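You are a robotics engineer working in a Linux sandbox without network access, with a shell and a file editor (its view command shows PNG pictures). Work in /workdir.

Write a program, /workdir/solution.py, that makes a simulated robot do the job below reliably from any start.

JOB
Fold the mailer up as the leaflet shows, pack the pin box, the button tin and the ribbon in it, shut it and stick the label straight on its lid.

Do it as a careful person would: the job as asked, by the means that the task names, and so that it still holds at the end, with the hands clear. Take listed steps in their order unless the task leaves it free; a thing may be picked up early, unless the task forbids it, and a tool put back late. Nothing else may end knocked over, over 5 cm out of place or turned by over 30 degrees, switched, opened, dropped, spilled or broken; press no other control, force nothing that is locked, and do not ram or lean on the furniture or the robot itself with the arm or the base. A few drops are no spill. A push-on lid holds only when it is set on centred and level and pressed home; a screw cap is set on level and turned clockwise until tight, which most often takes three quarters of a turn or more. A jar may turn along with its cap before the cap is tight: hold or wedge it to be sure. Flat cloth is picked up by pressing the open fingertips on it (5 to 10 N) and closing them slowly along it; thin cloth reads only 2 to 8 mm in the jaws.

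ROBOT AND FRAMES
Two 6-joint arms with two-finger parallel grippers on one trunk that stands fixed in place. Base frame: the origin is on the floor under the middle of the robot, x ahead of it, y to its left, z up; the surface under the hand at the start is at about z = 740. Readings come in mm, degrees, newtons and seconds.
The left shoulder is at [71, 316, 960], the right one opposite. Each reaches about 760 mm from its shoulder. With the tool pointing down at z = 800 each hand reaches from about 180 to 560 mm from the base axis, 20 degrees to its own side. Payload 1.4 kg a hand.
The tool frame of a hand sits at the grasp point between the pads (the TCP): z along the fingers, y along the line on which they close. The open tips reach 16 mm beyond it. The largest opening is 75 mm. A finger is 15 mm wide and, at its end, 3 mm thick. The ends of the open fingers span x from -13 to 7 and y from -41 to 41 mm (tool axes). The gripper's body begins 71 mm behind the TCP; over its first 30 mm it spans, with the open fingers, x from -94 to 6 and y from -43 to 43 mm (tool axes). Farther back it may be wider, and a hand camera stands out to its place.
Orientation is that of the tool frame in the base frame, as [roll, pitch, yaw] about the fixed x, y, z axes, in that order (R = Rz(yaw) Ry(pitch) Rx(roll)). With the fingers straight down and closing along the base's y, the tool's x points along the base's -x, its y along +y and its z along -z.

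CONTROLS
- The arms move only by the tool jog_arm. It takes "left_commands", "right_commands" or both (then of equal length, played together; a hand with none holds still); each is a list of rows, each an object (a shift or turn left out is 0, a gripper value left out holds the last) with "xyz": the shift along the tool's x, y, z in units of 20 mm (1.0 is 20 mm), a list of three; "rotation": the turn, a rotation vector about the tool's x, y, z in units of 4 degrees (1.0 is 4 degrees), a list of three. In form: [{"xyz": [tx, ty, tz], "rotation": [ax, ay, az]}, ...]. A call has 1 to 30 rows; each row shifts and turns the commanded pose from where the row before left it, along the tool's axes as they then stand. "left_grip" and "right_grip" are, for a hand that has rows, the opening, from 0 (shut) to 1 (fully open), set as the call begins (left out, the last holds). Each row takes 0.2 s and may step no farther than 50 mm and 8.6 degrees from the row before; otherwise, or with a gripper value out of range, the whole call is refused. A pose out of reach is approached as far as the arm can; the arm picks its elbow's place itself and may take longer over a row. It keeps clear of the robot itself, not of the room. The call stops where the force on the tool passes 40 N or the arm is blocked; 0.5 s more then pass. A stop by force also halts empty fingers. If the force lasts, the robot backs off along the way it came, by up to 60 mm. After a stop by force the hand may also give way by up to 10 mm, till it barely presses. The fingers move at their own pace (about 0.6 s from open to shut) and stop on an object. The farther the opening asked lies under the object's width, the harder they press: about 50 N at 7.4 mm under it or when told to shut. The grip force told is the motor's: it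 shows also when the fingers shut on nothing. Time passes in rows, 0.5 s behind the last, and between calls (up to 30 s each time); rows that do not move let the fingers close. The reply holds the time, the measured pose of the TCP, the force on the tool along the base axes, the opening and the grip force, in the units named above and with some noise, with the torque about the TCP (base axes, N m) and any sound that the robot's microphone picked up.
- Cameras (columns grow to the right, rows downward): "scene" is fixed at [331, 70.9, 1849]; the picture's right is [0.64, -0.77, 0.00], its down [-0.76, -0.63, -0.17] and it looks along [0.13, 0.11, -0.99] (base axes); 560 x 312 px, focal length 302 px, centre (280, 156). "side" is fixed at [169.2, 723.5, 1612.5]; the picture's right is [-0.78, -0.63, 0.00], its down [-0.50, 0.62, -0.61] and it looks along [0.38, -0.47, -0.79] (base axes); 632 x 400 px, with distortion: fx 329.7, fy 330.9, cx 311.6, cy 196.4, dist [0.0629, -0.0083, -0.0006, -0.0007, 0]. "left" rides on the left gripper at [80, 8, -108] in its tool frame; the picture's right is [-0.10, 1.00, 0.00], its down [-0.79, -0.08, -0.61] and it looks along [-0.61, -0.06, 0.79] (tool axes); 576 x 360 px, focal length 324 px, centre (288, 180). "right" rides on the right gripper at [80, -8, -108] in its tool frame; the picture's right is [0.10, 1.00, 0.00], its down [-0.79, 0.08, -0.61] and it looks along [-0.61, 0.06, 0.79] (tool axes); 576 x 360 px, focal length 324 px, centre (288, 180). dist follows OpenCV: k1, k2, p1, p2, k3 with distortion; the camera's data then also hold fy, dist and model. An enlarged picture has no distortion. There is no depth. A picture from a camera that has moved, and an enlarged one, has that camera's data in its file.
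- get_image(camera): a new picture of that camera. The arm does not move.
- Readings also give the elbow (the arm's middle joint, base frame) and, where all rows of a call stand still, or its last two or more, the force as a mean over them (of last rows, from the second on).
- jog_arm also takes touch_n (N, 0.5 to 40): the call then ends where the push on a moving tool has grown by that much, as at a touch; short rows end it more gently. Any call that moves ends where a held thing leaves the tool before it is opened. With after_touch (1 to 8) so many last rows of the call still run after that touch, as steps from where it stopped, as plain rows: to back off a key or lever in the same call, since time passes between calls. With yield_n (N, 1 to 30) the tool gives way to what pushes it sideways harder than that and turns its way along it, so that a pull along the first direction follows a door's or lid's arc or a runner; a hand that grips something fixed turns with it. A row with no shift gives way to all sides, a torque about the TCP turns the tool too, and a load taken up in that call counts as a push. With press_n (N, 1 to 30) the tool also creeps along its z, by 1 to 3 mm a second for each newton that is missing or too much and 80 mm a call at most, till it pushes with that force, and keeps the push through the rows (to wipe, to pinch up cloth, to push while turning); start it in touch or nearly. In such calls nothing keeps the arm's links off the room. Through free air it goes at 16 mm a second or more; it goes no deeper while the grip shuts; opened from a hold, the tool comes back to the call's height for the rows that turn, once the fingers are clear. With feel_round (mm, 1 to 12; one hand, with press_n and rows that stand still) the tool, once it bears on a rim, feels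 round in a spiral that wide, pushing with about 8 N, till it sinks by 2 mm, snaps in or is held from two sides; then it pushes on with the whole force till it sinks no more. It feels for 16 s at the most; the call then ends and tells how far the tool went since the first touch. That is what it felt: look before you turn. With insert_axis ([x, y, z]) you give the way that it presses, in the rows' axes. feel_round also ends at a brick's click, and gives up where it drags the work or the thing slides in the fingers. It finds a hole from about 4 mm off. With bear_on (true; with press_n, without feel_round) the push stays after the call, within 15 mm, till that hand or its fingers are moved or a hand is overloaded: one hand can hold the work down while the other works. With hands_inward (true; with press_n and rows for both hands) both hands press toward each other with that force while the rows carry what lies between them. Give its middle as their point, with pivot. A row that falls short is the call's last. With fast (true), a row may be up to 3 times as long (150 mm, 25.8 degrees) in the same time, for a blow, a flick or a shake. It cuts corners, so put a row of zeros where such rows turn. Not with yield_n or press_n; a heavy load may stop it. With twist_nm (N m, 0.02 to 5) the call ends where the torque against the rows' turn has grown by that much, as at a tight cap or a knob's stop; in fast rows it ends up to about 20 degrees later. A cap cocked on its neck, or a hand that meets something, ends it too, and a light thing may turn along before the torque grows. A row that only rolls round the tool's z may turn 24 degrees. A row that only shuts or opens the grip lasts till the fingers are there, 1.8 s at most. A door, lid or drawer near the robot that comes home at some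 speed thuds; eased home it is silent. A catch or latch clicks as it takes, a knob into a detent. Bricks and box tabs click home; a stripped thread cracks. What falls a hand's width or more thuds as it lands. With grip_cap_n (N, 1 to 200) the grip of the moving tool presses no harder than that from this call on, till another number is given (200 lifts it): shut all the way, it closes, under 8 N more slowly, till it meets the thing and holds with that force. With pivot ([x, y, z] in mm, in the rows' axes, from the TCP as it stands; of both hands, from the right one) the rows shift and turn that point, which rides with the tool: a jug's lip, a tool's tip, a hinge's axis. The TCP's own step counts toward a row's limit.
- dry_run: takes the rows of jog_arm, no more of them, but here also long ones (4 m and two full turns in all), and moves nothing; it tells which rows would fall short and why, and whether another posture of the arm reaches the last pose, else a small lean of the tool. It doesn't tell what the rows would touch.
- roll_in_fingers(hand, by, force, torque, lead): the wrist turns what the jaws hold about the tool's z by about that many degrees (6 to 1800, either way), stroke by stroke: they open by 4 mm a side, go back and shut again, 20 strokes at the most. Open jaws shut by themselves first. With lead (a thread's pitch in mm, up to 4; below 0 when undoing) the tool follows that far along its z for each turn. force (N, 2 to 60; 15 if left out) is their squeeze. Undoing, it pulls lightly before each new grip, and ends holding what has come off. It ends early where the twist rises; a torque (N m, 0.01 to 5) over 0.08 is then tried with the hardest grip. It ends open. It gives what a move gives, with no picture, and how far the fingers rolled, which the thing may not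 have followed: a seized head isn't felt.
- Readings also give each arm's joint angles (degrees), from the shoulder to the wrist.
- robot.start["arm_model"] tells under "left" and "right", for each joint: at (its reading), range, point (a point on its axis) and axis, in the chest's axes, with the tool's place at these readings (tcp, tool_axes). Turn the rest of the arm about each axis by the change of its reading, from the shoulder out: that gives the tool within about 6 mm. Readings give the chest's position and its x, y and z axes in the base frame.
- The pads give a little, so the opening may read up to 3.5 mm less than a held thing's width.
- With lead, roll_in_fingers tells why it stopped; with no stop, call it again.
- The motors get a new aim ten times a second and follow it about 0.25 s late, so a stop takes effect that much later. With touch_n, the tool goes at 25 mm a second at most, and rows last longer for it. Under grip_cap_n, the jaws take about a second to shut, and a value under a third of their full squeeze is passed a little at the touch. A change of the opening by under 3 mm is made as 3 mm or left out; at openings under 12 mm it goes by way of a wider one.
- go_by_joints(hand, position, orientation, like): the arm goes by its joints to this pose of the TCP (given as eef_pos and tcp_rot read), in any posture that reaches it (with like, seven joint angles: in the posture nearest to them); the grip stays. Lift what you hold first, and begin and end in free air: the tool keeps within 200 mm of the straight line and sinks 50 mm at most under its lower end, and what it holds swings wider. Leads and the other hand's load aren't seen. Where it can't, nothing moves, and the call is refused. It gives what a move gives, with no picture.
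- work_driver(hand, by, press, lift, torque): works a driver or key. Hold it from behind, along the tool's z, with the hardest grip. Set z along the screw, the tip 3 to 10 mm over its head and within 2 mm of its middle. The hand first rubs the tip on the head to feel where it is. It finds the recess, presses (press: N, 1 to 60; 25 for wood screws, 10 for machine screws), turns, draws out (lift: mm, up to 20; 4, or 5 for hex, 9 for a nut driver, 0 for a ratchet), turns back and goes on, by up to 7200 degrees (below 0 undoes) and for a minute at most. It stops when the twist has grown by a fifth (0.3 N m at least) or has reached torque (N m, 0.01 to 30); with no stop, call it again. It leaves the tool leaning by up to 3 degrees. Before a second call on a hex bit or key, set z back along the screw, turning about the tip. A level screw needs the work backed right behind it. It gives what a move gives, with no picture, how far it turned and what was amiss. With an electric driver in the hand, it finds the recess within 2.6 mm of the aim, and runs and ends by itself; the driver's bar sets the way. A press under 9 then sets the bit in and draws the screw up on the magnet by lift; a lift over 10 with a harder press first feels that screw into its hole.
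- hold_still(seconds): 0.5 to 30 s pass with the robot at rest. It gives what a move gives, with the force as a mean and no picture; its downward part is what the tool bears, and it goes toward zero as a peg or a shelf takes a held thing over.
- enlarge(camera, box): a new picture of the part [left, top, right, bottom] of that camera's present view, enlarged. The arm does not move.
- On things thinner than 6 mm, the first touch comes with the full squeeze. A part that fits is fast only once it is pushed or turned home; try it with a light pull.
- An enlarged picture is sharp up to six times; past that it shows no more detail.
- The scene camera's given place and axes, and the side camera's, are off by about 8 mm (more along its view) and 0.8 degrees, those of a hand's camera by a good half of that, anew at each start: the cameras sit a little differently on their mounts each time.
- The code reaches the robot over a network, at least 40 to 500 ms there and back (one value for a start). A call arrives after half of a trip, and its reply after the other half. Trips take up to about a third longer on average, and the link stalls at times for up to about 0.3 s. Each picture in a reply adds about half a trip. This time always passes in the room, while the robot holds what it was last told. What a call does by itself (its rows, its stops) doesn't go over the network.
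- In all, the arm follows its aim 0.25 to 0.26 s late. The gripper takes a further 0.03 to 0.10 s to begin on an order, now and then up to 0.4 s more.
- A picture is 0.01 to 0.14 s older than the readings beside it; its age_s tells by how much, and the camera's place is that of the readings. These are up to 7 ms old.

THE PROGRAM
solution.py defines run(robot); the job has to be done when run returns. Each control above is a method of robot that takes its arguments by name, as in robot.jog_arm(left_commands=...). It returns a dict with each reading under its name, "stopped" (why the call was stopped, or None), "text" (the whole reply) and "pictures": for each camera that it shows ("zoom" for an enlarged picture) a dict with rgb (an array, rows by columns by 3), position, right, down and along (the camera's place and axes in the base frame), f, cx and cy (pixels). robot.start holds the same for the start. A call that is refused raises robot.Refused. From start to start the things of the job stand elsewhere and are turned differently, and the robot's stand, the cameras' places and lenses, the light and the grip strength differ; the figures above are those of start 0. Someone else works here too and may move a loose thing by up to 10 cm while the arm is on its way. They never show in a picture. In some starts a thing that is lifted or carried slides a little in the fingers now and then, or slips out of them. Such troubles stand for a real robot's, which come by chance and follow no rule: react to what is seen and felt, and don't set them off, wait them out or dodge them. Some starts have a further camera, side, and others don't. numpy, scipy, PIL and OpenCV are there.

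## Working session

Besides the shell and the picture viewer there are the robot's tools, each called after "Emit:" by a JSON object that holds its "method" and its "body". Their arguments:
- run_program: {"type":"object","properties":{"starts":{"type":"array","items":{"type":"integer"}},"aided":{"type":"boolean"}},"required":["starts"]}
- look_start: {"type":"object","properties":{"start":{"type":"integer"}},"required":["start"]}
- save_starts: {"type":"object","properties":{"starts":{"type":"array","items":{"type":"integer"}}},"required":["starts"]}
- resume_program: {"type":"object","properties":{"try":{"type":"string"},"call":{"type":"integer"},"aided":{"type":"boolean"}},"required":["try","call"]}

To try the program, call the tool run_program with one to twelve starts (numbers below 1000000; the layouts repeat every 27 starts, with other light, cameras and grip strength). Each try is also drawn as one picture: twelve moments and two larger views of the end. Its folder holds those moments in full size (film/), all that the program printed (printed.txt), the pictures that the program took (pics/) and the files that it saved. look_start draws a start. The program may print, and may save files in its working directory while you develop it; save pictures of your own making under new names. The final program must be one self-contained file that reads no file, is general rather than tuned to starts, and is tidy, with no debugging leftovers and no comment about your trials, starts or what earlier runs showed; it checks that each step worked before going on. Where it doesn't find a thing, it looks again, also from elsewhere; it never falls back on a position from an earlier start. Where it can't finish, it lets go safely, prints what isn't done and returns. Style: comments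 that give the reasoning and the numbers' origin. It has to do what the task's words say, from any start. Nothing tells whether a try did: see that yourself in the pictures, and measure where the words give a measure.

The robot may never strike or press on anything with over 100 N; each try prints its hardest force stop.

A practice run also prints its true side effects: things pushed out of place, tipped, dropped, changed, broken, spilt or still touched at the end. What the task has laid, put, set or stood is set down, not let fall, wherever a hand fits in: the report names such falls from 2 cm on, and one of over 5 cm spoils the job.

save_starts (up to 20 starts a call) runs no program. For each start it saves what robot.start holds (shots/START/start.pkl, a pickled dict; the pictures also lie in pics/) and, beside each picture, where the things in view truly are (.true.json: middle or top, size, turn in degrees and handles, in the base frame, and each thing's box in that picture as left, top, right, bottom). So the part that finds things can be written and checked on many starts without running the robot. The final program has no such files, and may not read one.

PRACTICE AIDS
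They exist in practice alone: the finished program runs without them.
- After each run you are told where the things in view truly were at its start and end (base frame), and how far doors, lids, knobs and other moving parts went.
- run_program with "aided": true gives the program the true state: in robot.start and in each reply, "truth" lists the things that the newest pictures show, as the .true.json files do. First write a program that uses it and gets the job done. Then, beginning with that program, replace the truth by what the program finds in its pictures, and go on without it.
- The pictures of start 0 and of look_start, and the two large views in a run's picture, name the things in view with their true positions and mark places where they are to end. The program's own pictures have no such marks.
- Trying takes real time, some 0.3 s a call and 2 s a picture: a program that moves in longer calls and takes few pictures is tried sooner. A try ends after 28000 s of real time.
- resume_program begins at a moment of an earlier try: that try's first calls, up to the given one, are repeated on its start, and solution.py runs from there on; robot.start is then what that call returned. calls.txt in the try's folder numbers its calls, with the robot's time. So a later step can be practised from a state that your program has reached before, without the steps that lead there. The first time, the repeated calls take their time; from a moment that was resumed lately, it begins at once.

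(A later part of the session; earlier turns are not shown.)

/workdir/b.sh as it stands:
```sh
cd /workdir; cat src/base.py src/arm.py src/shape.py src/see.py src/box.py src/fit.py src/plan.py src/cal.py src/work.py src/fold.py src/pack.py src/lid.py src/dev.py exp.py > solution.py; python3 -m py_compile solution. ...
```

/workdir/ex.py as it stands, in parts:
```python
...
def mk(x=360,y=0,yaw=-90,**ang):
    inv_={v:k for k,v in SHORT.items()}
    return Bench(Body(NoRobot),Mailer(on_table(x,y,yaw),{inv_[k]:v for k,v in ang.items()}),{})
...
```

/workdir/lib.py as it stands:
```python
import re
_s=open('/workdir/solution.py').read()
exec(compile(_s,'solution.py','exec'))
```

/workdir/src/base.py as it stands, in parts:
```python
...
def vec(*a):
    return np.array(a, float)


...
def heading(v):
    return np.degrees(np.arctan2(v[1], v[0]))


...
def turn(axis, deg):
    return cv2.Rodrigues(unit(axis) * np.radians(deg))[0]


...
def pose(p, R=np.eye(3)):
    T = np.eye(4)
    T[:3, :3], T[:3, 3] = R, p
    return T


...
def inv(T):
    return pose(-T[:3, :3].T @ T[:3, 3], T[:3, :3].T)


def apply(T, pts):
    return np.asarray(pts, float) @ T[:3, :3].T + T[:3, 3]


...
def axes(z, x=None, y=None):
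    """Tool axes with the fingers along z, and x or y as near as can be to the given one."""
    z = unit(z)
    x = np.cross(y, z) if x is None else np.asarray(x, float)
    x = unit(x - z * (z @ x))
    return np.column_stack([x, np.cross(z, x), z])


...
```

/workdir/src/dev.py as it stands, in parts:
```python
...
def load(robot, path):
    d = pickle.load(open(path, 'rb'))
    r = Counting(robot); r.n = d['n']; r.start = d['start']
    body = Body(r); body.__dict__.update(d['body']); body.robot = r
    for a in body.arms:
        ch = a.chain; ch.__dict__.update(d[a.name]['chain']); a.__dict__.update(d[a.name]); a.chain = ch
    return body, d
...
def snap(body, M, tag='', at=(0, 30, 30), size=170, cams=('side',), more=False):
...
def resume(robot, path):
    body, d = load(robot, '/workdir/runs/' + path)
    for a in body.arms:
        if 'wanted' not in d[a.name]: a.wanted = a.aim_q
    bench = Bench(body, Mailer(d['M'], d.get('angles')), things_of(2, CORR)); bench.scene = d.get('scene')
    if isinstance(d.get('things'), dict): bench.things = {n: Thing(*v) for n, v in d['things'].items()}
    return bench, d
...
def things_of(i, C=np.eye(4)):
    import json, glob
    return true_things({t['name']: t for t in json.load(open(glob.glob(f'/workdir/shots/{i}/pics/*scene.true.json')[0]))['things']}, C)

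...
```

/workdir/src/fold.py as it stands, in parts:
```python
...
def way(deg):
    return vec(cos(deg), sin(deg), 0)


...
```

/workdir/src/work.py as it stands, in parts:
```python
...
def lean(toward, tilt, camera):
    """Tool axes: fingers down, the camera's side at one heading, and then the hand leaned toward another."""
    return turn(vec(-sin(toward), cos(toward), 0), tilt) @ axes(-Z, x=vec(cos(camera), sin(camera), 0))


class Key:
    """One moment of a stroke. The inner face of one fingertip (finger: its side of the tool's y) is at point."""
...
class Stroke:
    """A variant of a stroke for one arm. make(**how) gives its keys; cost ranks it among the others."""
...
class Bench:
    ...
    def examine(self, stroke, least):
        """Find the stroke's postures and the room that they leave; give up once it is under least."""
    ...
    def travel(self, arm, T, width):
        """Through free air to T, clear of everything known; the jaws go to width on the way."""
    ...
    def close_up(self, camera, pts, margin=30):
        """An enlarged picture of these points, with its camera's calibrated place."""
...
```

View /workdir/m1.png

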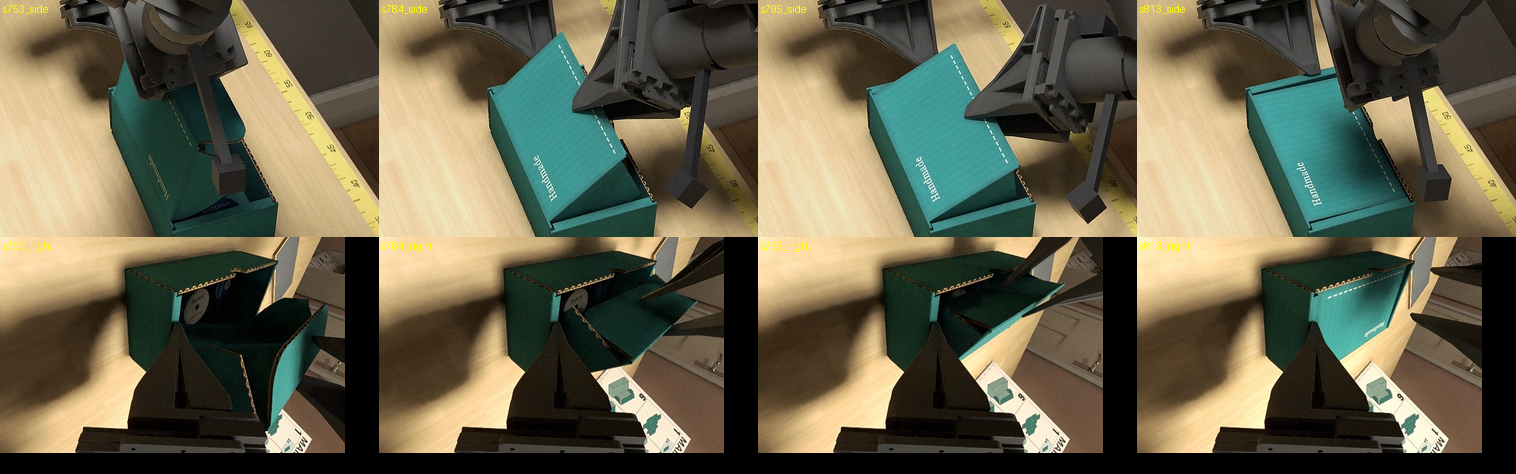

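```bash
cd /workdir && cat src/see.py src/fit.py src/cal.py; cat shots/2/pics/*scene.true.json | python3 -c "
import json,sys
d=json.load(sys.stdin)
for t in d['things']:
    if 'mailer ' not in t['name'] or 'inside' in t['name']: print(t)
print([k for k in d if k!='things'])"
```

```text
# ---------------------------------------------------------------------------------------------- pictures

TABLE = 740.0
CARD = 3.0


class Picture:
    def __init__(self, data):
        self.rgb, self.f, self.centre = data['rgb'], data['f'], vec(data['cx'], data['cy'])
        R = Rot.from_matrix(np.column_stack([data['right'], data['down'], data['along']])).as_matrix()
        self.T = pose(data['position'], R)
        self.size = vec(*self.rgb.shape[1::-1])

    def pixels(self, pts):
        p = apply(inv(self.T), pts)
        return self.centre + self.f * p[..., :2] / np.maximum(p[..., 2:], 1)

    def rays(self, px):
        px = np.asarray(px, float)
        return np.concatenate([(px - self.centre) / self.f, np.ones(px.shape[:-1] + (1,))], -1)

    def on_level(self, px, z):
        d = self.rays(px) @ self.T[:3, :3].T
        return self.T[:3, 3] + d * (z - self.T[2, 3]) / np.minimum(d[..., 2:], -0.02)

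    def tealness(self):
        """Over 0.2 on the card, under -0.1 on the wood, in light and in shadow."""
        im = cv2.GaussianBlur(self.rgb.astype(np.float32), (0, 0), 0.7)
        return ((im[..., 1] + im[..., 2]) / 2 - im[..., 0]) / (im.mean(2) + 15), im

    def card_edges(self):
        """Points (to a fraction of a pixel) where card borders on wood: there the red is half way up."""
        t, im = self.tealness()
        k = np.ones((5, 5), np.uint8)
        near = (cv2.dilate(np.uint8(t > 0.2), k) & cv2.dilate(np.uint8((t < -0.05) & (im.mean(2) > 70)), k)) > 0
        hi, lo = cv2.dilate(im[..., 0], k), cv2.erode(im[..., 0], k)
        s, out = im[..., 0] - (hi + lo) / 2, []
        for dy, dx in ((0, 1), (1, 0)):
            cut = np.s_[:s.shape[0] - dy, :s.shape[1] - dx]
            a, b = s[cut], s[dy:, dx:]
            y, x = np.nonzero((a * b < 0) & near[cut] & (np.abs(a - b) > 0.12 * (hi - lo)[cut]))
            w = a[y, x] / (a[y, x] - b[y, x])
            out.append(np.c_[x + dx * w + 0.5, y + dy * w + 0.5])
        return np.vstack(out)

    def edges(self):
        """Rays to where teal card borders on anything redder (there the red is half way up), and which way that lies."""
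        t, im = self.tealness()
        k, red = np.ones((5, 5), np.uint8), im[..., 0]
        hi, lo = cv2.dilate(red, k), cv2.erode(red, k)
        near = (cv2.dilate(t, k) > 0.25) & (cv2.erode(t, k) < 0.4 * cv2.dilate(t, k)) & (hi - lo > 18)
        slope = np.dstack([ndimage.gaussian_filter(red, 1.3, order=order) for order in ((0, 1), (1, 0))])
        s, px, normals = red - (hi + lo) / 2, [], []
        for dy, dx in ((0, 1), (1, 0)):
            cut = np.s_[:s.shape[0] - dy, :s.shape[1] - dx]
            a, b = s[cut], s[dy:, dx:]
            y, x = np.nonzero((a * b < 0) & (near & (np.abs(slope[..., dy]) > np.abs(slope[..., dx])))[cut] & (np.abs(a - b) > 0.12 * (hi - lo)[cut]))
            w = a[y, x] / (a[y, x] - b[y, x])
            px.append(np.c_[x + dx * w + 0.5, y + dy * w + 0.5])
            normals.append(slope[y, x] / np.linalg.norm(slope[y, x], axis=1, keepdims=True))
        px, normals = np.vstack(px), np.vstack(normals)
        some = np.random.default_rng(0).permutation(len(px))[:900]
        return self.rays(px[some]), normals[some]


# ---------------------------------------------------------------------------------------------- the blank
# The mailer's frame: origin on the table under the middle of the floor panel, x (u) to the right along the long
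# side, y (v) toward the lid, z up. The cut was measured from pictures of the flat blank, in mm.

def quarter(cu, cv, r, a0, a1):
    return [(cu + r * cos(a), cv + r * sin(a)) for a in np.linspace(a0, a1, 7)]


def mirrored(half):
    return half + [(-u, v) for u, v in half[::-1]]


EAR = [(90.5, 52.3), (131, 52.9), (134.6, 56.6), (134.6, 92.2), (110, 106.6), (90.5, 107.9)]
WING = [(82.6, 112.8), (97.7, 116.6), (109.3, 124), (122.6, 137.3), (133.8, 152.8), (133.8, 179.7), (82.6, 197.4)]
FLAP = [(77.3, 205)] + quarter(55.3, 237, 22, 0, 90)
FRONT = quarter(0, -110, 10, 90, 0) + [(90.5, -110)]
SIDE = [(90.5, 49.6), (155, 50.4), (155, 46.3), (220.2, 43.2)]
OUTLINE = mirrored(FRONT + [(u, -v) for u, v in EAR[::-1] + SIDE] + SIDE[::-1] + EAR + [(90.5, 110.5), (82.6, 110.5)]
                   + WING + [(82.6, 205)] + FLAP)
SLOT = [(84.3, -11), (89.3, -11), (89.3, 11), (84.3, 11)]


class Blank:
    """Signed distance from the flat blank's outline, and fits of pictures to it."""
    FINE, CORNER = 3, vec(320, 200)

    def __init__(self):
        mask = np.zeros((560 * self.FINE, 640 * self.FINE), np.uint8)
        for shape, value in ((OUTLINE, 1), (SLOT, 0), ([(-u, v) for u, v in SLOT], 0)):
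            cv2.fillPoly(mask, [np.int32((np.array(shape) + self.CORNER) * self.FINE * 16 + 0.5)], value, shift=4)
        inside, outside = (cv2.distanceTransform(m, cv2.DIST_L2, cv2.DIST_MASK_PRECISE) for m in (mask, 1 - mask))
        self.field = cv2.GaussianBlur(outside - inside + 0.5, (0, 0), 1) / self.FINE

    def distance(self, pts):
        return ndimage.map_coordinates(self.field, ((pts[:, :2] + self.CORNER) * self.FINE).T[::-1], output=float, order=1, mode='nearest')

    def misfit(self, camera, rays):
        """How far edge rays pass the outline (of the card's top or bottom face), in mm as seen from 250 mm."""
        d, o = rays @ camera[:3, :3].T, camera[:3, 3]
        reach = [(z - o[2]) / np.minimum(d[:, 2:], -0.05) for z in (CARD, 0)]
        return np.minimum(*[self.distance(o + d * t) for t in reach]) * 250 / reach[0][:, 0]

    def find(self, pic):
        """The blank's pose from a picture that shows most of it, and the share of edge points that agree."""
        n, parts, stats, _ = cv2.connectedComponentsWithStats(np.uint8(pic.tealness()[0] > 0.2))
        edges = pic.card_edges()
        if n < 2 or len(edges) < 50:
            return None, 0
        card = np.uint8(parts == 1 + np.argmax(stats[1:, 4]))
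        edges = edges[cv2.dilate(card, np.ones((7, 7), np.uint8))[tuple(np.int32(edges).T[::-1])] > 0]
        pts = pic.on_level(edges, TABLE + CARD)[::max(1, len(edges) // 400)]
        middle = pic.on_level(np.argwhere(card)[::5, ::-1] + 0.5, TABLE + CARD).mean(0)
        best = None
        for yaw in range(0, 360, 20):
            x = np.r_[(middle - turn(Z, yaw) @ vec(0, 55, 0))[:2], yaw]      # the area's middle is at v = 55
            for scale in (15, 3):
                fit = least_squares(lambda x: self.distance(apply(inv(on_table(*x)), pts)), x, loss='cauchy', f_scale=scale, max_nfev=20)
                x = fit.x
            if best is None or fit.cost < best.cost:
                best = fit
        return on_table(*best.x), np.mean(np.abs(best.fun) < 4)

    def place_camera(self, camera, rays):
        """The camera pose (in the mailer's frame) near the given one that fits best, and the share that agrees."""
        x = np.zeros(6)
        for scale in (12, 4, 1.5, 0.5):
            x = least_squares(lambda x: np.r_[self.misfit(camera @ nudge(x), rays), x * vec(1, 1, 1, 3, 3, 3) * scale / 40],
                              x, loss='cauchy', f_scale=scale, x_scale=[4, 4, 4, 1, 1, 1], max_nfev=25).x
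        return camera @ nudge(x), np.abs(self.misfit(camera @ nudge(x), rays)) < 1


def on_table(x, y, yaw):
    return pose(vec(x, y, TABLE), turn(Z, yaw))


# ---------------------------------------------------------------------------------------------- calibration

TIP_CORNERS = np.array([[5.3, -39, 15.5], [5.3, 39, 15.5]])     # of the open fingers, toward the camera; tool axes


def fingertips(pics, mount):
    """Where the two open fingertips show. They alone stay dark in all pictures of a hand."""
    green = np.percentile([p.rgb[..., 1] for p in pics], 80, axis=0).astype(np.float32)
    c = apply(inv(mount), TIP_CORNERS)
    out = []
    for x, y in np.int32(pics[0].centre + pics[0].f * c[:, :2] / c[:, 2:]):
        cut = cv2.resize(green[y - 40:y + 50, x - 45:x + 45], None, fx=4, fy=4, interpolation=cv2.INTER_CUBIC)
        level = (np.percentile(cut, 2) + np.median(cut[:80])) / 2
        n, parts, stats, _ = cv2.connectedComponentsWithStats(np.uint8(cut < level))
        if n < 2:
            return None
        rows, cols = np.nonzero(parts == 1 + np.argmax(stats[1:, 4]))
        top = rows < rows.min() + 8
        out.append([x - 45 + (cols[top].mean() + 0.5) / 4, y - 40 + (rows[top].mean() + 0.5) / 4])
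    return np.array(out)


def adjust(blank, views, M):
    """Fit the blank's pose and each arm's motor zeros and camera mount to views {arm: pictures of the flat blank}."""
    seen, tips = {}, {}
    for arm, pics in views.items():
        tips[arm], seen[arm] = fingertips(pics, arm.mount), []
        for pic in pics:
            rays = pic.rays(pic.card_edges())
            rays = rays[::max(1, len(rays) // 350)]
            if len(rays) < 100:
                continue
            camera, good = blank.place_camera(inv(M) @ pic.T, rays)
            if good.mean() > 0.6:
                # What the view tells about its camera's pose, as a weight; play in the joints limits it.
                J = np.array([blank.misfit(camera @ nudge(e), rays[good]) - blank.misfit(camera @ nudge(-e), rays[good])
                              for e in 0.1 * np.eye(6)]).T / 0.2 / 0.6
                spread = np.linalg.inv(J.T @ J + 1e-4 * np.eye(6)) + np.diag(vec(0.5, 0.5, 0.5, 0.12, 0.12, 0.12) ** 2)
                seen[arm].append((pic.q + FLEX * arm.chain.weight(pic.q), inv(camera), np.linalg.cholesky(np.linalg.inv(spread)).T))
        if len(seen[arm]) < 4:
            return None
    # Expected sizes of the errors, from the robot's description: motor zeros in degrees, then the mount.
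    usual = vec(1, 0.7, 0.7, 1, 2.5, 1.5, 5, 5, 8, 0.5, 0.5, 0.5)

    def unpack(x):
        return M @ pose([x[0], x[1], 0], turn(Z, x[2])), x[3:].reshape(-1, 12) * usual

    def residuals(x):
        blank_pose, errors = unpack(x)
        out = [x[3:]]
        for (arm, views_of_arm), e in zip(seen.items(), errors):
            mount = arm.mount @ nudge(e[6:])
            for q, camera, weight in views_of_arm:
                D = camera @ inv(blank_pose) @ arm.chain.fk(q + e[:6]) @ mount
                out.append(weight @ np.r_[D[:3, 3], np.degrees(cv2.Rodrigues(D[:3, :3])[0].ravel())])
            if tips[arm] is not None:
                c, pic = apply(inv(mount), TIP_CORNERS), views[arm][0]
                out.append((pic.centre + pic.f * c[:, :2] / c[:, 2:] - tips[arm]).ravel() / 0.4)
        return np.concatenate(out)

    fit = least_squares(residuals, np.zeros(3 + 12 * len(seen)))
    fit = least_squares(residuals, fit.x, loss='soft_l1', f_scale=2.5)
    M, errors = unpack(fit.x)
    return M, errors, np.sqrt(np.mean(fit.fun ** 2))


# ---------------------------------------------------------------------------------------------- seeing the folded mailer

class Rim:
    """Points along the blank's cut edges, each with its panel and the direction out of the card."""
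    CORNER = vec(230, 120)

    def __init__(self):
        self.names = list(PANELS)
        self.map = np.full((390, 460), 255, np.uint8)       # the panel that each square mm belongs to
        for i, panel in enumerate(PANELS.values()):
            cv2.fillPoly(self.map, [np.int32(panel.shape[:, :2] + self.CORNER + 0.5)], i)
        rows = []
        for shape in (OUTLINE, SLOT[::-1], [(-u, v) for u, v in SLOT]):
            for a, b in zip(np.array(shape), np.roll(shape, -1, 0)):
                n = round(np.linalg.norm(b - a) / 3)
                for p in a + np.outer((np.arange(n) + 0.5) / max(n, 1), b - a):
                    out = unit(b - a)[::-1] * [1, -1]
                    depth = [cv2.pointPolygonTest(np.float32(panel.shape[:, :2]), tuple(p - out), True) for panel in PANELS.values()]
                    rows.append([*p, CARD / 2, *out, 0, np.argmax(depth)])
        rows = np.array(rows)
        self.points, self.out, self.panel = rows[:, :3], rows[:, 3:6], rows[:, 6].astype(int)
        self.carries = np.eye(len(PANELS), dtype=bool)      # [panel, crease]: does that crease move the panel?
        for i, panel in enumerate(list(PANELS.values())[1:], 1):
            self.carries[i] |= self.carries[self.names.index(panel.parent)]

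    def seen(self, mailer, eye):
        """Where a teal face ends as seen from eye: points, the direction away from the teal, and their panels."""
        frames = np.array(list(mailer.frames.values()))
        F = frames[self.panel]
        P, out = np.einsum('nij,nj->ni', F[:, :3, :3], self.points) + F[:, :3, 3], np.einsum('nij,nj->ni', F[:, :3, :3], self.out)
        facing, cut = ((eye - P) * F[:, :3, 2]).sum(1, keepdims=True), ((eye - P) * out).sum(1, keepdims=True)
        front = F[:, :3, 2] * np.where(facing > 0, 1, -1)
        away = (np.abs(facing) * out - cut * front) / np.hypot(facing, cut)
        # Where the brown cut shows, teal card behind it ends there too.
        brown = cut[:, 0] > 0.5 * np.abs(facing[:, 0])
        P, away, panel = (np.concatenate([a, b[brown]]) for a, b in ((P + front * CARD / 2, P - front * CARD / 2), (away, -away), (self.panel,) * 2))
        free = np.ones(len(P), bool)
        for i, back in enumerate(map(inv, frames)):
            p, e = apply(back, P) - CARD / 2 * Z, apply(back, eye) - CARD / 2 * Z
            behind = np.flatnonzero((p[:, 2] * np.sign(e[2]) < -2) & (panel != i))
            hit = (p[behind] + (e - p[behind]) * p[behind, 2:] / (p[behind, 2:] - e[2]))[:, :2] + self.CORNER + 0.5
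            free[behind] &= self.map[tuple(np.int32(np.clip(hit, 0, (459, 389))).T[::-1])] != i
        return P[free], away[free], panel[free]

    def fit(self, guess, doubts, pics, start=None, scales=(24, 14, 8, 4, 2, 1.2)):
        """Move the mailer, its creases and the cameras till the rim lies on the edges seen.

        doubts are the expected errors of guess: x, y, yaw, tipping about the back wall's crease, then each crease.
        Gives the mailer, the cameras' poses and how many edge points agree."""
        n = len(doubts)
        spread = np.concatenate([doubts] + [pic.doubts for pic in pics])
        x = np.zeros(len(spread))
        x[:n] = 0 if start is None else start
        for scale in np.repeat(scales, 3):
            M = shifted(guess.M @ pose(0 * Z, turn(Z, x[2])), vec(x[0], x[1], 0)) @ about(49 * Y, X, -x[3])
            mailer = Mailer(M, {name: guess.angles[name] + change for name, change in zip(self.names[1:], x[4:n])})
            hinges = [(M[:3, 3], Z), (apply(M, 49 * Y), -M[:3, 0])]
            hinges += [(apply(F, PANELS[name].hinge), F[:3, :3] @ PANELS[name].axis) for name, F in list(mailer.frames.items())[1:]]
            at, axis = map(np.array, zip(*hinges))
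            A, b, agree, cameras = np.diag(spread ** -2), -x * spread ** -2, 0, []
            for k, pic in enumerate(pics):
                own = slice(n + 6 * k, n + 6 * k + 6)
                cameras.append(pic.T @ nudge(x[own]))
                R, eye = cameras[k][:3, :3], cameras[k][:3, 3]
                P, away, panel = self.seen(mailer, eye)
                c, m = (P - eye) @ R, away @ R
                rays, normals = pic.edges
                depth, weight = c[:, 2].mean(), 6 + 2 * scale
                tree = cKDTree(np.c_[depth * c[:, :2] / c[:, 2:], weight * m[:, :2] / np.linalg.norm(m[:, :2], axis=1, keepdims=True)])
                far, i = tree.query(np.c_[depth * rays[:, :2], weight * normals])
                miss = (m[i] * (c[i] - rays * c[i, 2:])).sum(1)
                J = np.zeros((len(i), len(x)))
                J[:, :2] = away[i, :2]
                J[:, 2:n] = np.radians((cross(axis, P[i, None] - at) * away[i, None]).sum(2))
                J[:, 4:n] *= self.carries[panel[i], 1:]
                J[:, own] = -np.c_[m[i], np.radians(cross(c[i], m[i]))]
                trust = (far < 3 + 2.5 * scale) / (1 + (miss / scale) ** 2) ** 2
                # Neighbouring points share their errors, so each counts for a fraction only.
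                JW = J.T * trust / (2 + 1.2 * scale) ** 2
                A, b, agree = A + JW @ J, b - JW @ miss, agree + trust.sum()
            x += np.linalg.solve(A, b)
        return mailer, cameras, agree


RIM = Rim()


def rest_pose(arm):
    """High and to its own side, where the arm hides little of the table."""
    return pose(vec(200, -arm.side * 470, 1000), axes(-Z, x=-X))


def rest(body, *arms):
    for arm in arms:
        body.rise(arm, 170)
    body.play({arm: body.swing(arm, rest_pose(arm)) for arm in arms})


HAND = np.array([[95, 0, -135], [-98, 65, -62], [-98, -65, -62], [6, 65, -62], [6, -65, -62], [0, 41, 0], [0, -41, 0]])


def view_poses(arm, M, count):
    """Poses over the blank that show much of its outline, with the joints as unlike as can be."""
    rng, found = np.random.default_rng(0), []
    for _ in range(4000):
        T = pose(apply(M, rng.uniform([-130, -110, 80], [130, 110, 170])),
                 turn(Z, rng.uniform(-180, 180)) @ turn(np.r_[rng.normal(size=2), 0], rng.uniform(0, 48)) @ axes(-Z, x=-X))
        eye, sight = apply(T, [80, 0, -124]), T[:3, :3] @ vec(-0.45, 0, 0.89)
        hit = apply(inv(M), eye + sight * (TABLE - eye[2]) / sight[2])
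        if sight[2] > -0.6 or np.hypot(hit[0], hit[1] - 40) > 100 or eye[2] < TABLE + 210 or apply(T, HAND[:5])[:, 2].min() < 860:
            continue
        q, left = arm.solve(T)
        if left < 0.5 and arm.room(q) > 6:
            found.append((q, T))
            if len(found) == 80:
                break
    if len(found) < count:
        raise Trouble(f'the {arm.name} hand cannot get a view of the blank')
    qs = np.array([q for q, _ in found]) / vec(15, 15, 25, 20, 20, 60)
    chosen = [0]
    while len(chosen) < count:
        chosen.append(np.argmax(np.linalg.norm(qs[:, None] - qs[chosen], axis=2).min(1)))
    return [found[i][1] for i in sorted(chosen, key=lambda i: qs[i, 5])]


def calibrate(body, blank):
    """The readings are degrees off, the scene camera by centimetres. The flat blank is a known target for both."""
    rest(body, *body.arms)
    M, share = blank.find(body.look('scene'))
    views = {}
    for arm in body.arms:
        views[arm] = []
        for T in view_poses(arm, M, 9):
            body.fly(arm, T)
            body.wait()
            views[arm].append(body.look(arm.name))
        rest(body, arm)
    M, errors, rms = adjust(blank, views, M)
    for arm, e in zip(views, errors):
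        arm.offset, arm.mount = arm.offset + e[:6], arm.mount @ nudge(e[6:])
    print('calibrated', M[:2, 3].round(1), round(heading(M[:, 0]), 1), round(rms, 2), errors.round(1))
    return M
{'name': 'mailer', 'centre': [342.0, -5.0, 741.0], 'size': [186.0, 98.0, 3.0], 'yaw': -86.0, 'tilt': 0, 'foot_top_z': [740.0, 743.0], 'box': [273, 163, 332, 217]}
{'name': 'pin box', 'centre': [394.0, 351.0, 756.0], 'size': [56.0, 36.0, 16.0], 'yaw': 142.0, 'tilt': 0, 'foot_top_z': [748.0, 764.0], 'box': [200, 237, 213, 256]}
{'name': 'mailer inside', 'top': [346.0, -5.0, 743.0], 'size': [142.0, 71.0], 'yaw': -86.0}
{'name': 'button tin', 'centre': [448.0, 407.0, 756.0], 'size': [45.0, 45.0, 16.0], 'yaw': 124.0, 'tilt': 0, 'foot_top_z': [748.0, 764.0], 'box': [174, 237, 189, 253]}
{'name': 'ribbon', 'centre': [339.0, 294.0, 756.0], 'size': [48.0, 48.0, 16.0], 'yaw': 156.0, 'tilt': 0, 'foot_top_z': [748.0, 764.0], 'box': [223, 239, 240, 256]}
{'name': 'label', 'centre': [576.0, -270.0, 815.0], 'size': [55.0, 80.0, 0.0], 'yaw': -113.0, 'tilt': 0, 'foot_top_z': [815.0, 816.0], 'box': [303, 79, 324, 100]}
['time_s']
```

```bash
cd /workdir && cat src/pack.py; ls runs | head -12; ls runs/001*/pics runs/002*/pics | head -60; cat mont.py
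```

```text
# ---------------------------------------------------------------------------------------------- packing

ITEMS = {'pin box': (56, 36, 16), 'button tin': (45, 45, 16), 'ribbon': (48, 48, 16)}
# Side by side (u), with room for a fingertip between them and for the lid's wings at the ends.
SLOTS = {'pin box': 55, 'button tin': -52, 'ribbon': 4}
GENTLE = 9              # N; several times what these things weigh, and far from denting them


def clasp(foot, toward, tilt, width, roll=0):
    """The jaws around a thing whose foot is at this place, their tips 2 mm above what it stands on."""
    point = (2 + 6 * sin(abs(tilt))) * Z + (2 - 6 * sin(tilt)) * way(toward)
    R = turn(way(toward), roll)
    return Key(foot + R @ point + width / 2 * sin(abs(roll)) * Z, R @ lean(toward, tilt, toward), width)


def picks(bench, name, arms, tilts, turns):
    T, size = inv(bench.mailer.M) @ bench.things[name].T, ITEMS[name]

    def make(turned, tilt):
        key = clasp(T[:3, 3], heading(T[:, 0]) + turned, tilt, size[turned % 180 == 0])
        opened = key.moved(0, width=min(75, key.width + 24))
        return [opened.moved(45 * Z), opened, key, key.moved(45 * Z)]

    return variants(arms, make, [name, 'board'], side=1, turned=dict.fromkeys(range(0, 360, 15) if size[0] == size[1] else turns, 0), tilt=tilts)


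def put_keys(key, out):
    return [key.moved(out), key.moved(0.6 * out), key.moved(0.12 * out), key] + [key.moved(t * out, width=key.width + 6) for t in (0, 0.5, 1)]


def puts_in_mailer(name, arms):
    """Only a hand that leans over the front wall fits in. Near a side wall it leans away from that too, as the fingers
    thicken upward; the thing then lands on its edge and settles by 5 mm."""
    def make(v, tilt, roll):
        key = clasp(vec(SLOTS[name], v, CARD), -90 - roll / 3, tilt, ITEMS[name][1], roll)
        return put_keys(key, 90 * unit(Z - 2 * key.R[:, 2]))

    return variants(arms, make, [name], side=1, v=around(2, 5, 1, 1, 0.3), tilt=around(37, 4, 1, 1, 0.3), roll=around(SLOTS[name] / 4, 3, 1, 1))


def puts_on_table(bench, name, pick):
    """To a free place between the thing and the mailer, and turned so that it can be taken as packing needs it."""
    M = bench.mailer.M
    start = apply(inv(M), bench.things[name].T[:3, 3]) * vec(1, 1, 0)
    taken = np.vstack([thing.points for other, thing in bench.things.items() if other != name] + [bench.mailer.points(PANELS)])
    spots = [t * start + (1 - t) * vec(np.sign(start[0]) * u, 0, 0) for t in (0.1, 0.3, 0.5) for u in (150, 200, 250)]
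    spots = {tuple(spot): 0 for spot in spots if np.linalg.norm((taken - apply(M, spot))[:, :2], axis=1).min() > 55}

    def make(spot, toward):
        return put_keys(clasp(vec(*spot), toward, pick.how['tilt'], pick.keys[2].width), 40 * Z)

    return variants([pick.arm], make, [name], side=1, spot=spots, toward=around(-90, 20, 4, 4) if pick.how['turned'] % 180 == 0 else {-140: 0, -40: 0, -160: 1, -20: 1})


def plan_packing(bench, name):
    """A pick and a put, and whether that is in the mailer."""
    found = []
    for arm in bench.body.arms:
        for first, pick in bench.ranked(picks(bench, name, [arm], around(37, 5, 2, 3, 1.5), (0, 180))):
            found += [(first + second, pick, put, True) for second, put in bench.ranked(puts_in_mailer(name, [arm]))]
    if not found or min(plan[0] for plan in found) > 16:
        for first, pick in bench.ranked(picks(bench, name, bench.body.arms, around(18, 6, 6, 6, 0.3), (0, 90, 180, 270))):
            found += [(12 + first + second, pick, put, False) for second, put in bench.ranked(puts_on_table(bench, name, pick))]
    if not found:
        raise Trouble(f'no hand has room to pack the {name}')
    return min(found, key=lambda plan: plan[0])[1:]


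def pack(bench, name):
    pick, put, inside = plan_packing(bench, name)
    note(name, pick, put)
    above, around_it, shut, lifted = pick.keys
    bench.begin(pick); bench.body.settle(pick.arm); peek(bench, f'above', pick, cams=(pick.arm.name,))
    bench.poise(pick, around_it); peek(bench, f'around {around_it.point}', pick, cams=(pick.arm.name,))
    bench.go(pick, *[shut] * 7, squeeze=75, grip_cap_n=GENTLE)
    bench.go(pick, lifted, squeeze=75); peek(bench, 'lifted', pick, cams=(pick.arm.name,))
    held = inv(shut.placed(bench.mailer.M, 1)[0]) @ bench.things.pop(name).T
    bench.bring(put, 1)
    keys = put.keys
    for key in keys[1:3]:
        bench.go(put, key, squeeze=75)
        bench.body.settle(put.arm)
    bench.go(put, *[keys[3].moved(-2 * Z, push=-1.5 * Z)] * 2, mm=4, squeeze=75); peek(bench, f'down {keys[3].point}', put, cams=('side', put.arm.name))
    bench.go(put, *[keys[4].moved(-2 * Z, push=-1.5 * Z)] * 3, *keys[5:])
    T = keys[3].placed(bench.mailer.M, 1)[0] @ held
    bench.things[name] = Thing(shifted(on_table(*T[:2, 3], heading(T[:, 0])), inside * CARD * Z), ITEMS[name], 3)
    return inside
003_start0
004_start0
005_start0
006_start19
006_start2
007_start2
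008_start2
009_start2
010_start2
011_start2
012_start2
013_start2
import sys,glob
from PIL import Image, ImageDraw
# usage: mont.py out cols scale files...
out,cols,sc=sys.argv[1],int(sys.argv[2]),float(sys.argv[3])
fs=sys.argv[4:]
ims=[Image.open(f).convert('RGB') for f in fs]
ims=[im.resize((int(im.width*sc),int(im.height*sc)),Image.LANCZOS) for im in ims]
w=max(i.width for i in ims);h=max(i.height for i in ims)
rows=(len(ims)+cols-1)//cols
W=Image.new('RGB',(w*cols,h*rows))
for i,im in enumerate(ims):
    ImageDraw.Draw(im).text((3,3),fs[i].split('/')[-1][:-4],fill=(255,255,0))
    W.paste(im,(w*(i%cols),h*(i//cols)))
W.save(out)ls: cannot access 'runs/001*/pics': No such file or directory
ls: cannot access 'runs/002*/pics': No such file or directory
```

```bash
cd /workdir && ls runs/003*/pics/*.png runs/004*/pics/*.png runs/005*/pics/*.png | tr '\n' ' '; python3 mont.py m1.png 6 0.42 $(ls runs/003*/pics/*zoom.png runs/004*/pics/*zoom.png runs/004*/pics/*right.png | head -30)
```

```text
ls: cannot access 'runs/003*/pics/*.png': No such file or directory
ls: cannot access 'runs/004*/pics/*.png': No such file or directory
ls: cannot access 'runs/005*/pics/*.png': No such file or directory
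ls: cannot access 'runs/003*/pics/*zoom.png': No such file or directory
ls: cannot access 'runs/004*/pics/*zoom.png': No such file or directory
ls: cannot access 'runs/004*/pics/*right.png': No such file or directory
Traceback (most recent call last):
  File "/workdir/mont.py", line 8, in <module>
    w=max(i.width for i in ims);h=max(i.height for i in ims)
ValueError: max() iterable argument is empty
```

View /workdir/m1.png

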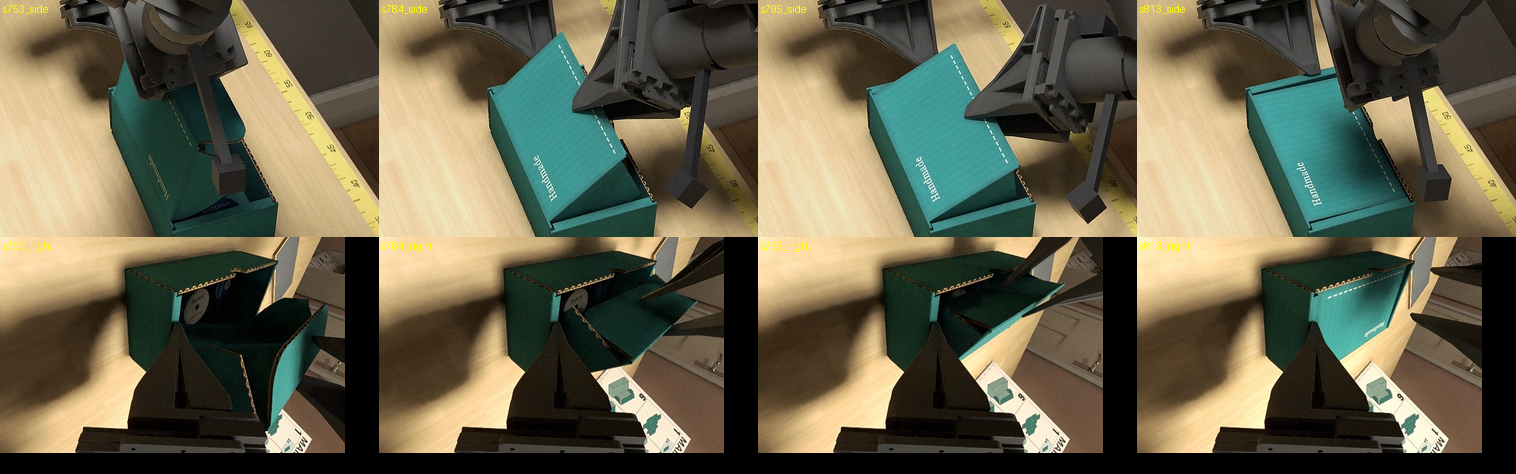

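```bash
cd /workdir && cat > exp.py <<'E'
def shot(bench, cam, p, size):
    pic = bench.close_up(cam, np.array([p]), size) if cam != 'side' else None
    if pic: cv2.imwrite(f's{bench.body.robot.n:03d}_z.jpg', pic.rgb[..., ::-1])
    else: snap(bench.body, np.eye(4), at=p, size=size)
def run(robot):
    bench, d = resume(robot, '072_start2/shut.pkl'); L, R = arms = bench.body.arms
    lab = vec(576, -270, 815); leaf = vec(690, 20, 742)
    shot(bench, 'scene', lab, 70); shot(bench, 'right', lab, 70); shot(bench, 'scene', leaf, 130); shot(bench, 'left', lab, 80)
    for p, tilt in ((vec(440, -200, 850), 35), (vec(540, -230, 900), 0)):
        t = heading(lab - p + 60 * X); bench.travel(R, pose(p, lean(t + 180, tilt, t + 180)), 75); shot(bench, 'right', lab, 55)
    bench.travel(R, pose(vec(560, -70, 900), lean(205, 10, 205)), 75); shot(bench, 'right', leaf - 50 * Y, 70)
E
sh b.sh
```

```text
(no output)
```

Emit:
{"method": "resume_program", "body": {"try": "072_start2", "call": 823}}

```text
start 2: the program crashed; ended at 1511 s after 6 calls; force stops 0; side effects: none; picture: runs/073_start2/film.png
truly, at the start (base frame, mm): mailer middle [342.0, -5.0, 741.0], turned -86.0 degrees; pin box middle [394.0, 351.0, 756.0], turned 142.0 degrees; mailer inside top [346.0, -5.0, 743.0], turned -86.0 degrees; button tin middle [448.0, 407.0, 756.0], turned 124.0 degrees; ribbon middle [339.0, 294.0, 756.0], turned 156.0 degrees; label middle [576.0, -270.0, 815.0], turned -113.0 degrees; mailer front wall middle [263.0, -11.0, 741.0], turned to 0.0 degrees (shut 90.0, open 0.0); mailer right front ear middle [273.0, -122.0, 741.0], turned to -0.0 degrees (shut 90.0, open 0.0); mailer right outer wall middle [351.0, -129.0, 741.0], turned to -0.0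 degrees (shut 90.0, open 0.0); mailer left front ear middle [256.0, 100.0, 741.0], turned to -0.0 degrees (shut 90.0, open 0.0); mailer back wall middle [422.0, 1.0, 741.0], turned to -0.0 degrees (shut 90.0, open 0.0); mailer right wall top middle [354.0, -162.0, 741.0], turned to -0.0 degrees (shut 90.0, open 0.0); mailer left outer wall middle [333.0, 119.0, 741.0], turned to -0.0 degrees (shut 90.0, open 0.0); mailer right back ear middle [428.0, -110.0, 741.0], turned to 0.0 degrees (shut 90.0, open 0.0); mailer right inner wall middle [356.0, -195.0, 741.0], turned to -0.0 degrees (shut 90.0, open 0.0); mailer left wall top middle [330.0, 153.0, 741.0], turned to -0.0 degrees (shut 90.0, open 0.0)
truly, at the end (base frame, mm): mailer middle [390.0, -14.0, 741.0], turned -88.0 degrees; pin box middle [389.0, -69.0, 751.0], turned -178.0 degrees; button tin middle [377.0, 42.0, 751.0], turned -172.0 degrees; label middle [576.0, -270.0, 815.0], turned -113.0 degrees; mailer right wall top middle [394.0, -104.0, 802.0], turned to 93.5 degrees (shut 90.0, open 0.0); mailer right outer wall middle [394.0, -108.0, 772.0], turned to 89.6 degrees (shut 90.0, open 0.0); mailer right lid wing middle [395.0, -95.0, 778.0], turned to 92.4 degrees (shut 90.0, open 0.0); mailer right inner wall middle [394.0, -101.0, 772.0], turned to 85.8 degrees (shut 90.0, open 0.0); mailer lid middle [390.0, -14.0, 800.0], turned to 91.4 degrees (shut 90.0, open 0.0); mailer back wall middle [438.0, -12.0, 772.0], turned to 91.2 degrees (shut 90.0, open 0.0); mailer tuck flap middle [344.0, -16.0, 771.0], turned to 88.2 degrees (shut 90.0, open 0.0); mailer front wall middle [341.0, -16.0, 772.0], turned to 89.2 degrees (shut 90.0, open 0.0); label feeder middle [616.0, -287.0, 777.0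], turned -113.0 degrees; mailer left lid wing middle [388.0, 68.0, 778.0], turned to 89.2 degrees (shut 90.0, open 0.0); mailer left wall top middle [386.0, 76.0, 803.0], turned to 82.6 degrees (shut 90.0, open 0.0); mailer left outer wall middle [386.0, 79.0, 772.0], turned to 89.6 degrees (shut 90.0, open 0.0)
truly, parts that move: mailer front wall turns from 90 (shut) to 0 (open) degrees: 0 at the start, 0 to 90 on the way, 89.2 at the end; mailer right front ear turns from 90 (shut) to 0 (open) degrees: -0 at the start, -0 to -0 on the way, -0 at the end; mailer right outer wall turns from 90 (shut) to 0 (open) degrees: -0 at the start, -0 to 89.7 on the way, 89.6 at the end; mailer left front ear turns from 90 (shut) to 0 (open) degrees: -0 at the start, -0 to -0 on the way, -0 at the end; mailer back wall turns from 90 (shut) to 0 (open) degrees: -0 at the start, -0 to 91.3 on the way, 91.2 at the end; mailer right wall top turns from 90 (shut) to 0 (open) degrees: -0 at the start, -0 to 94.9 on the way, 93.5 at the end; mailer left outer wall turns from 90 (shut) to 0 (open) degrees: -0 at the start, -0 to 89.6 on the way, 89.6 at the end; mailer right back ear turns from 90 (shut) to 0 (open) degrees: 0 at the start, 0 to 0 on the way, 0 at the end
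Traceback (most recent call last):
  File "solution.py", line 1891, in run
    t = heading(lab - p + 60 * X); bench.travel(R, pose(p, lean(t + 180, tilt, t + 180)), 75); shot(bench, 'right', lab, 55)
                                   ~~~~~~~~~~~~^^^^^^^^^^^^^^^^^^^^^^^^^^^^^^^^^^^^^^^^^^^^^^
  File "solution.py", line 1122, in travel
    raise Trouble(f'the {arm.name} arm cannot reach {T[:3, 3].round()}')
<run_path>.Trouble: the right arm cannot reach [ 540. -230.  900.]
```

```bash
cd /workdir && python3 mont.py m1.png 3 0.9 runs/073_start2/s*_z.jpg
```

```text
(no output)
```

View /workdir/m1.png

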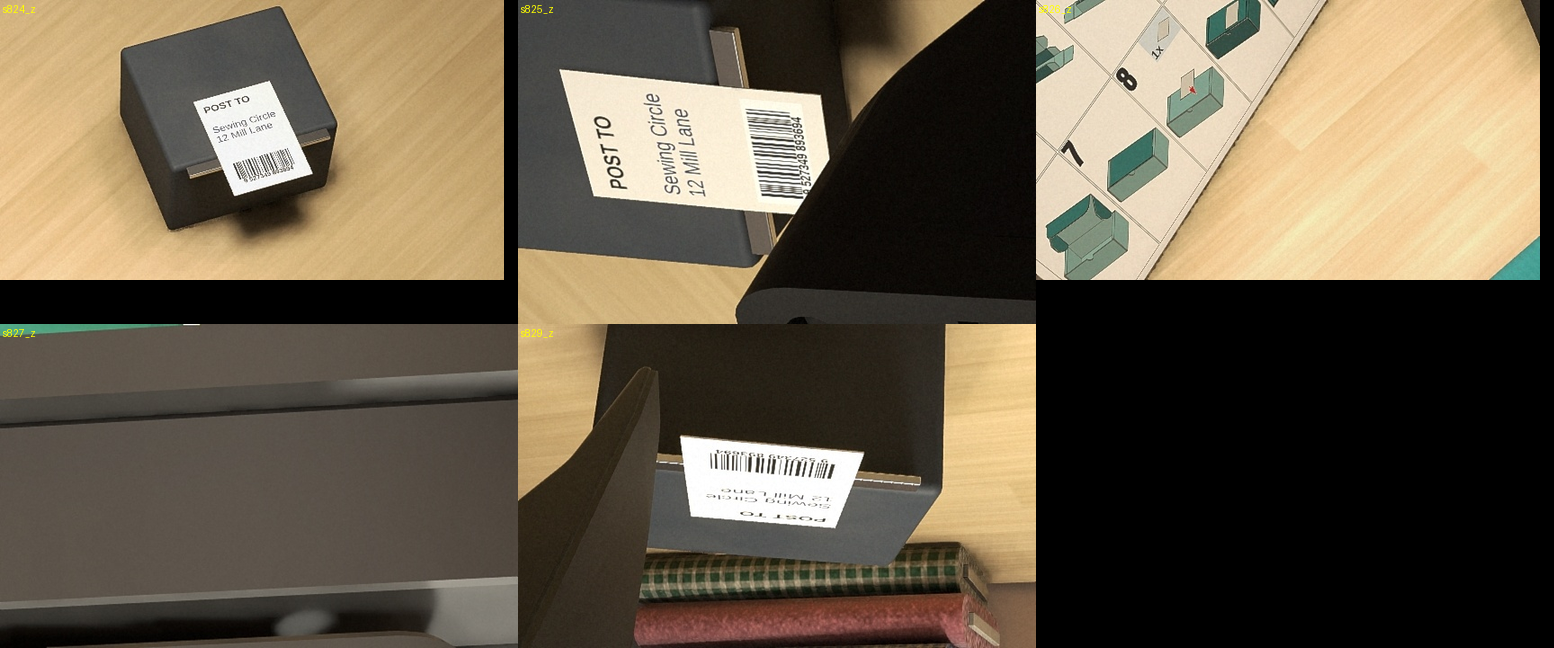

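```bash
cd /workdir && cat > t1.py <<'E'
from ex import *
def grip(F,phi,tilt=0,cam=1,w=0):
    gx=np.interp(phi,[-45,0,45],[-17,0,17])
    R=F[:3,:3]@turn(way(phi),-tilt)@axes(way(90+phi),cam*way(phi))
    return Key(apply(F,(gx,-31,0)),R,w)
def ev(b,arm,k):
    s=Stroke(arm,1,lambda:[k],{},0,[]); v=b.examine(s,-300); w=min(s.why,key=s.why.get); return f'{v:4.0f}{w[:2]}' if v>-30 else '   .  '
phis=range(-30,121,15)
print('pick',*[f'{p:6d}' for p in phis])
for i in range(27):
    b=mk(390,200,-90); T=things_of(i)['feeder'].T@pose(vec(0,-43,75)); F=inv(b.mailer.M)@T
    print(f'{i:4d}',*[ev(b,b.body.right,grip(F,p)) for p in phis],T[:2,3].round(),round(heading(T[:,0])))
for pos in ((390,-20,-90),(450,-20,-90),(450,-100,-90),(500,-20,-90),(390,-20,-130)):
  for tilt in (5,20,35):
    b=mk(*pos); F=pose(80*Z)
    print(f'{tilt:4d}',*[ev(b,b.body.right,grip(F,p,tilt)) for p in phis],pos)
E
timeout 500 python3 t1.py
```

```text
pick    -30    -15      0     15     30     45     60     75     90    105    120
   0    .      .      .      .      .    -16re    .      .      .      .      .   [ 552. -229.] -67
   1    .      .      .      .      .    -30re    .      .      .      .      .   [ 453. -290.] -70
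   2   10re    1re    .      .      .      .      .      .    -19re    .      .   [ 576. -270.] -113
   3    .      .      .      .    -16re    .      .      .      .      .      .   [ 489. -176.] -44
   4  -22re    .      .      .      .      .      .      .    -28re    .      .   [ 416. -267.] -106
   5    6re    .      .      .      .      .      .      .      .      .      .   [ 527. -161.] -96
   6  -17re    .      .      .      .      .      .      .      .      .      .   [ 505. -343.] -116
   7   10re  -28re    .      .      .      .      .     -4re    .      .      .   [ 568. -115.] -82
   8  -28re    .      .      .      .      .      .      .    -23re    .      .   [ 413. -328.] -117
   9    .      .      .      .      .      .      .    -24re    .      .      .   [ 457. -217.] -89
  10    .      .      .      .      .      .      .      .      .      .      .   [ 434. -371.] -114
  11   -3re    .      .      .     -3re   17re    .      .      .      .      .   [607. -64.] -55
  12    .      .      .      .      .      .      .      .      .      .      .   [ 393. -500.] -84
  13    .      .      .      .      .      .      .      .      .      .      .   [ 535. -346.] -75
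  14    .      .      .      .     -5re    1re    .      .      .      .      .   [ 628. -244.] -65
  15    4re  -23re    .    -20re    5re   21re    .      .      .      .      .   [ 668. -270.] -75
  16    .      .      .      .      .      .      .    -20ta    .      .      .   [ 448. -204.] -91
  17   12re    1re    .      .      .      .      .      .    -13re    .      .   [ 577. -338.] -120
  18    .      .      .      .      .      .      .      .      .      .      .   [ 479. -276.] -94
  19  -11re   -0re    .      .      .      .      .      .      .      .      .   [ 545. -230.] -114
  20    .      .      .      .      .      .      .    -26re    .      .      .   [ 415. -150.] -85
  21  -26re    .      .      .      .      .      .      .    -27re    .      .   [ 474. -345.] -128
  22    .      .      .      .      .      .      .      .      .      .      .   [ 464. -360.] -112
  23    9re  -12re    .      .      .      .      .      .    -15re    .      .   [ 557. -227.] -108
  24  -20re    .      .      .      .      .      .      .      .      .      .   [ 438. -186.] -95
  25    .      .      .      .      .    -28re    .      .      .      .      .   [ 328. -337.] -68
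  26    .      .      .      .      .      .      .      .      .      .      .   [ 378. -409.] -104
   5    .    -21tr    .      .      .      .      .      .      .      .      .   (390, -20, -90)
  20   21tr    3tr  -11tr  -15tr  -10tr  -28re  -24re   12re    .      .      .   (390, -20, -90)
  35   48tr   46tr   36tr   32tr   34tr   36re   29re  -15re    .      .      .   (390, -20, -90)
   5    3re    6tr  -15tr    .      .      .      .      .     11re    .      .   (450, -20, -90)
  20   32re   41re   30tr   14tr    8tr    7re   16re    4re    .      .      .   (450, -20, -90)
  35   50tr   50tr   50tr   50tr   50tr   48re   19re    .      .      .      .   (450, -20, -90)
   5    4re   -1tr    .      .      .      .      .      .      .      .      .   (450, -100, -90)
  20   33re   49re   21tr    6tr  -20re  -21re   13re    .      .      .      .   (450, -100, -90)
  35   50tr   50tr   50tr   50tr   40re   31re   -8re    .      .      .      .   (450, -100, -90)
   5    4re   30re   14re  -27re    .      .      .    -21re   10re    .      .   (500, -20, -90)
  20   33re   48re   50tr   44tr   30re   24re   27re   -3re    .      .      .   (500, -20, -90)
  35   50tr   50tr   50tr   50tr   50tr   41re   13re    .      .      .      .   (500, -20, -90)
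   5    .      .      .      5re    .      .      .      .      .      .      .   (390, -20, -130)
  20    .      .      .     23tr   -3tr  -16tr  -16tr  -10tr  -18re   -7re    8re (390, -20, -130)
  35    .      .     16re   50tr   41tr   32tr   31tr   34tr   40tr   25re    .   (390, -20, -130)
```

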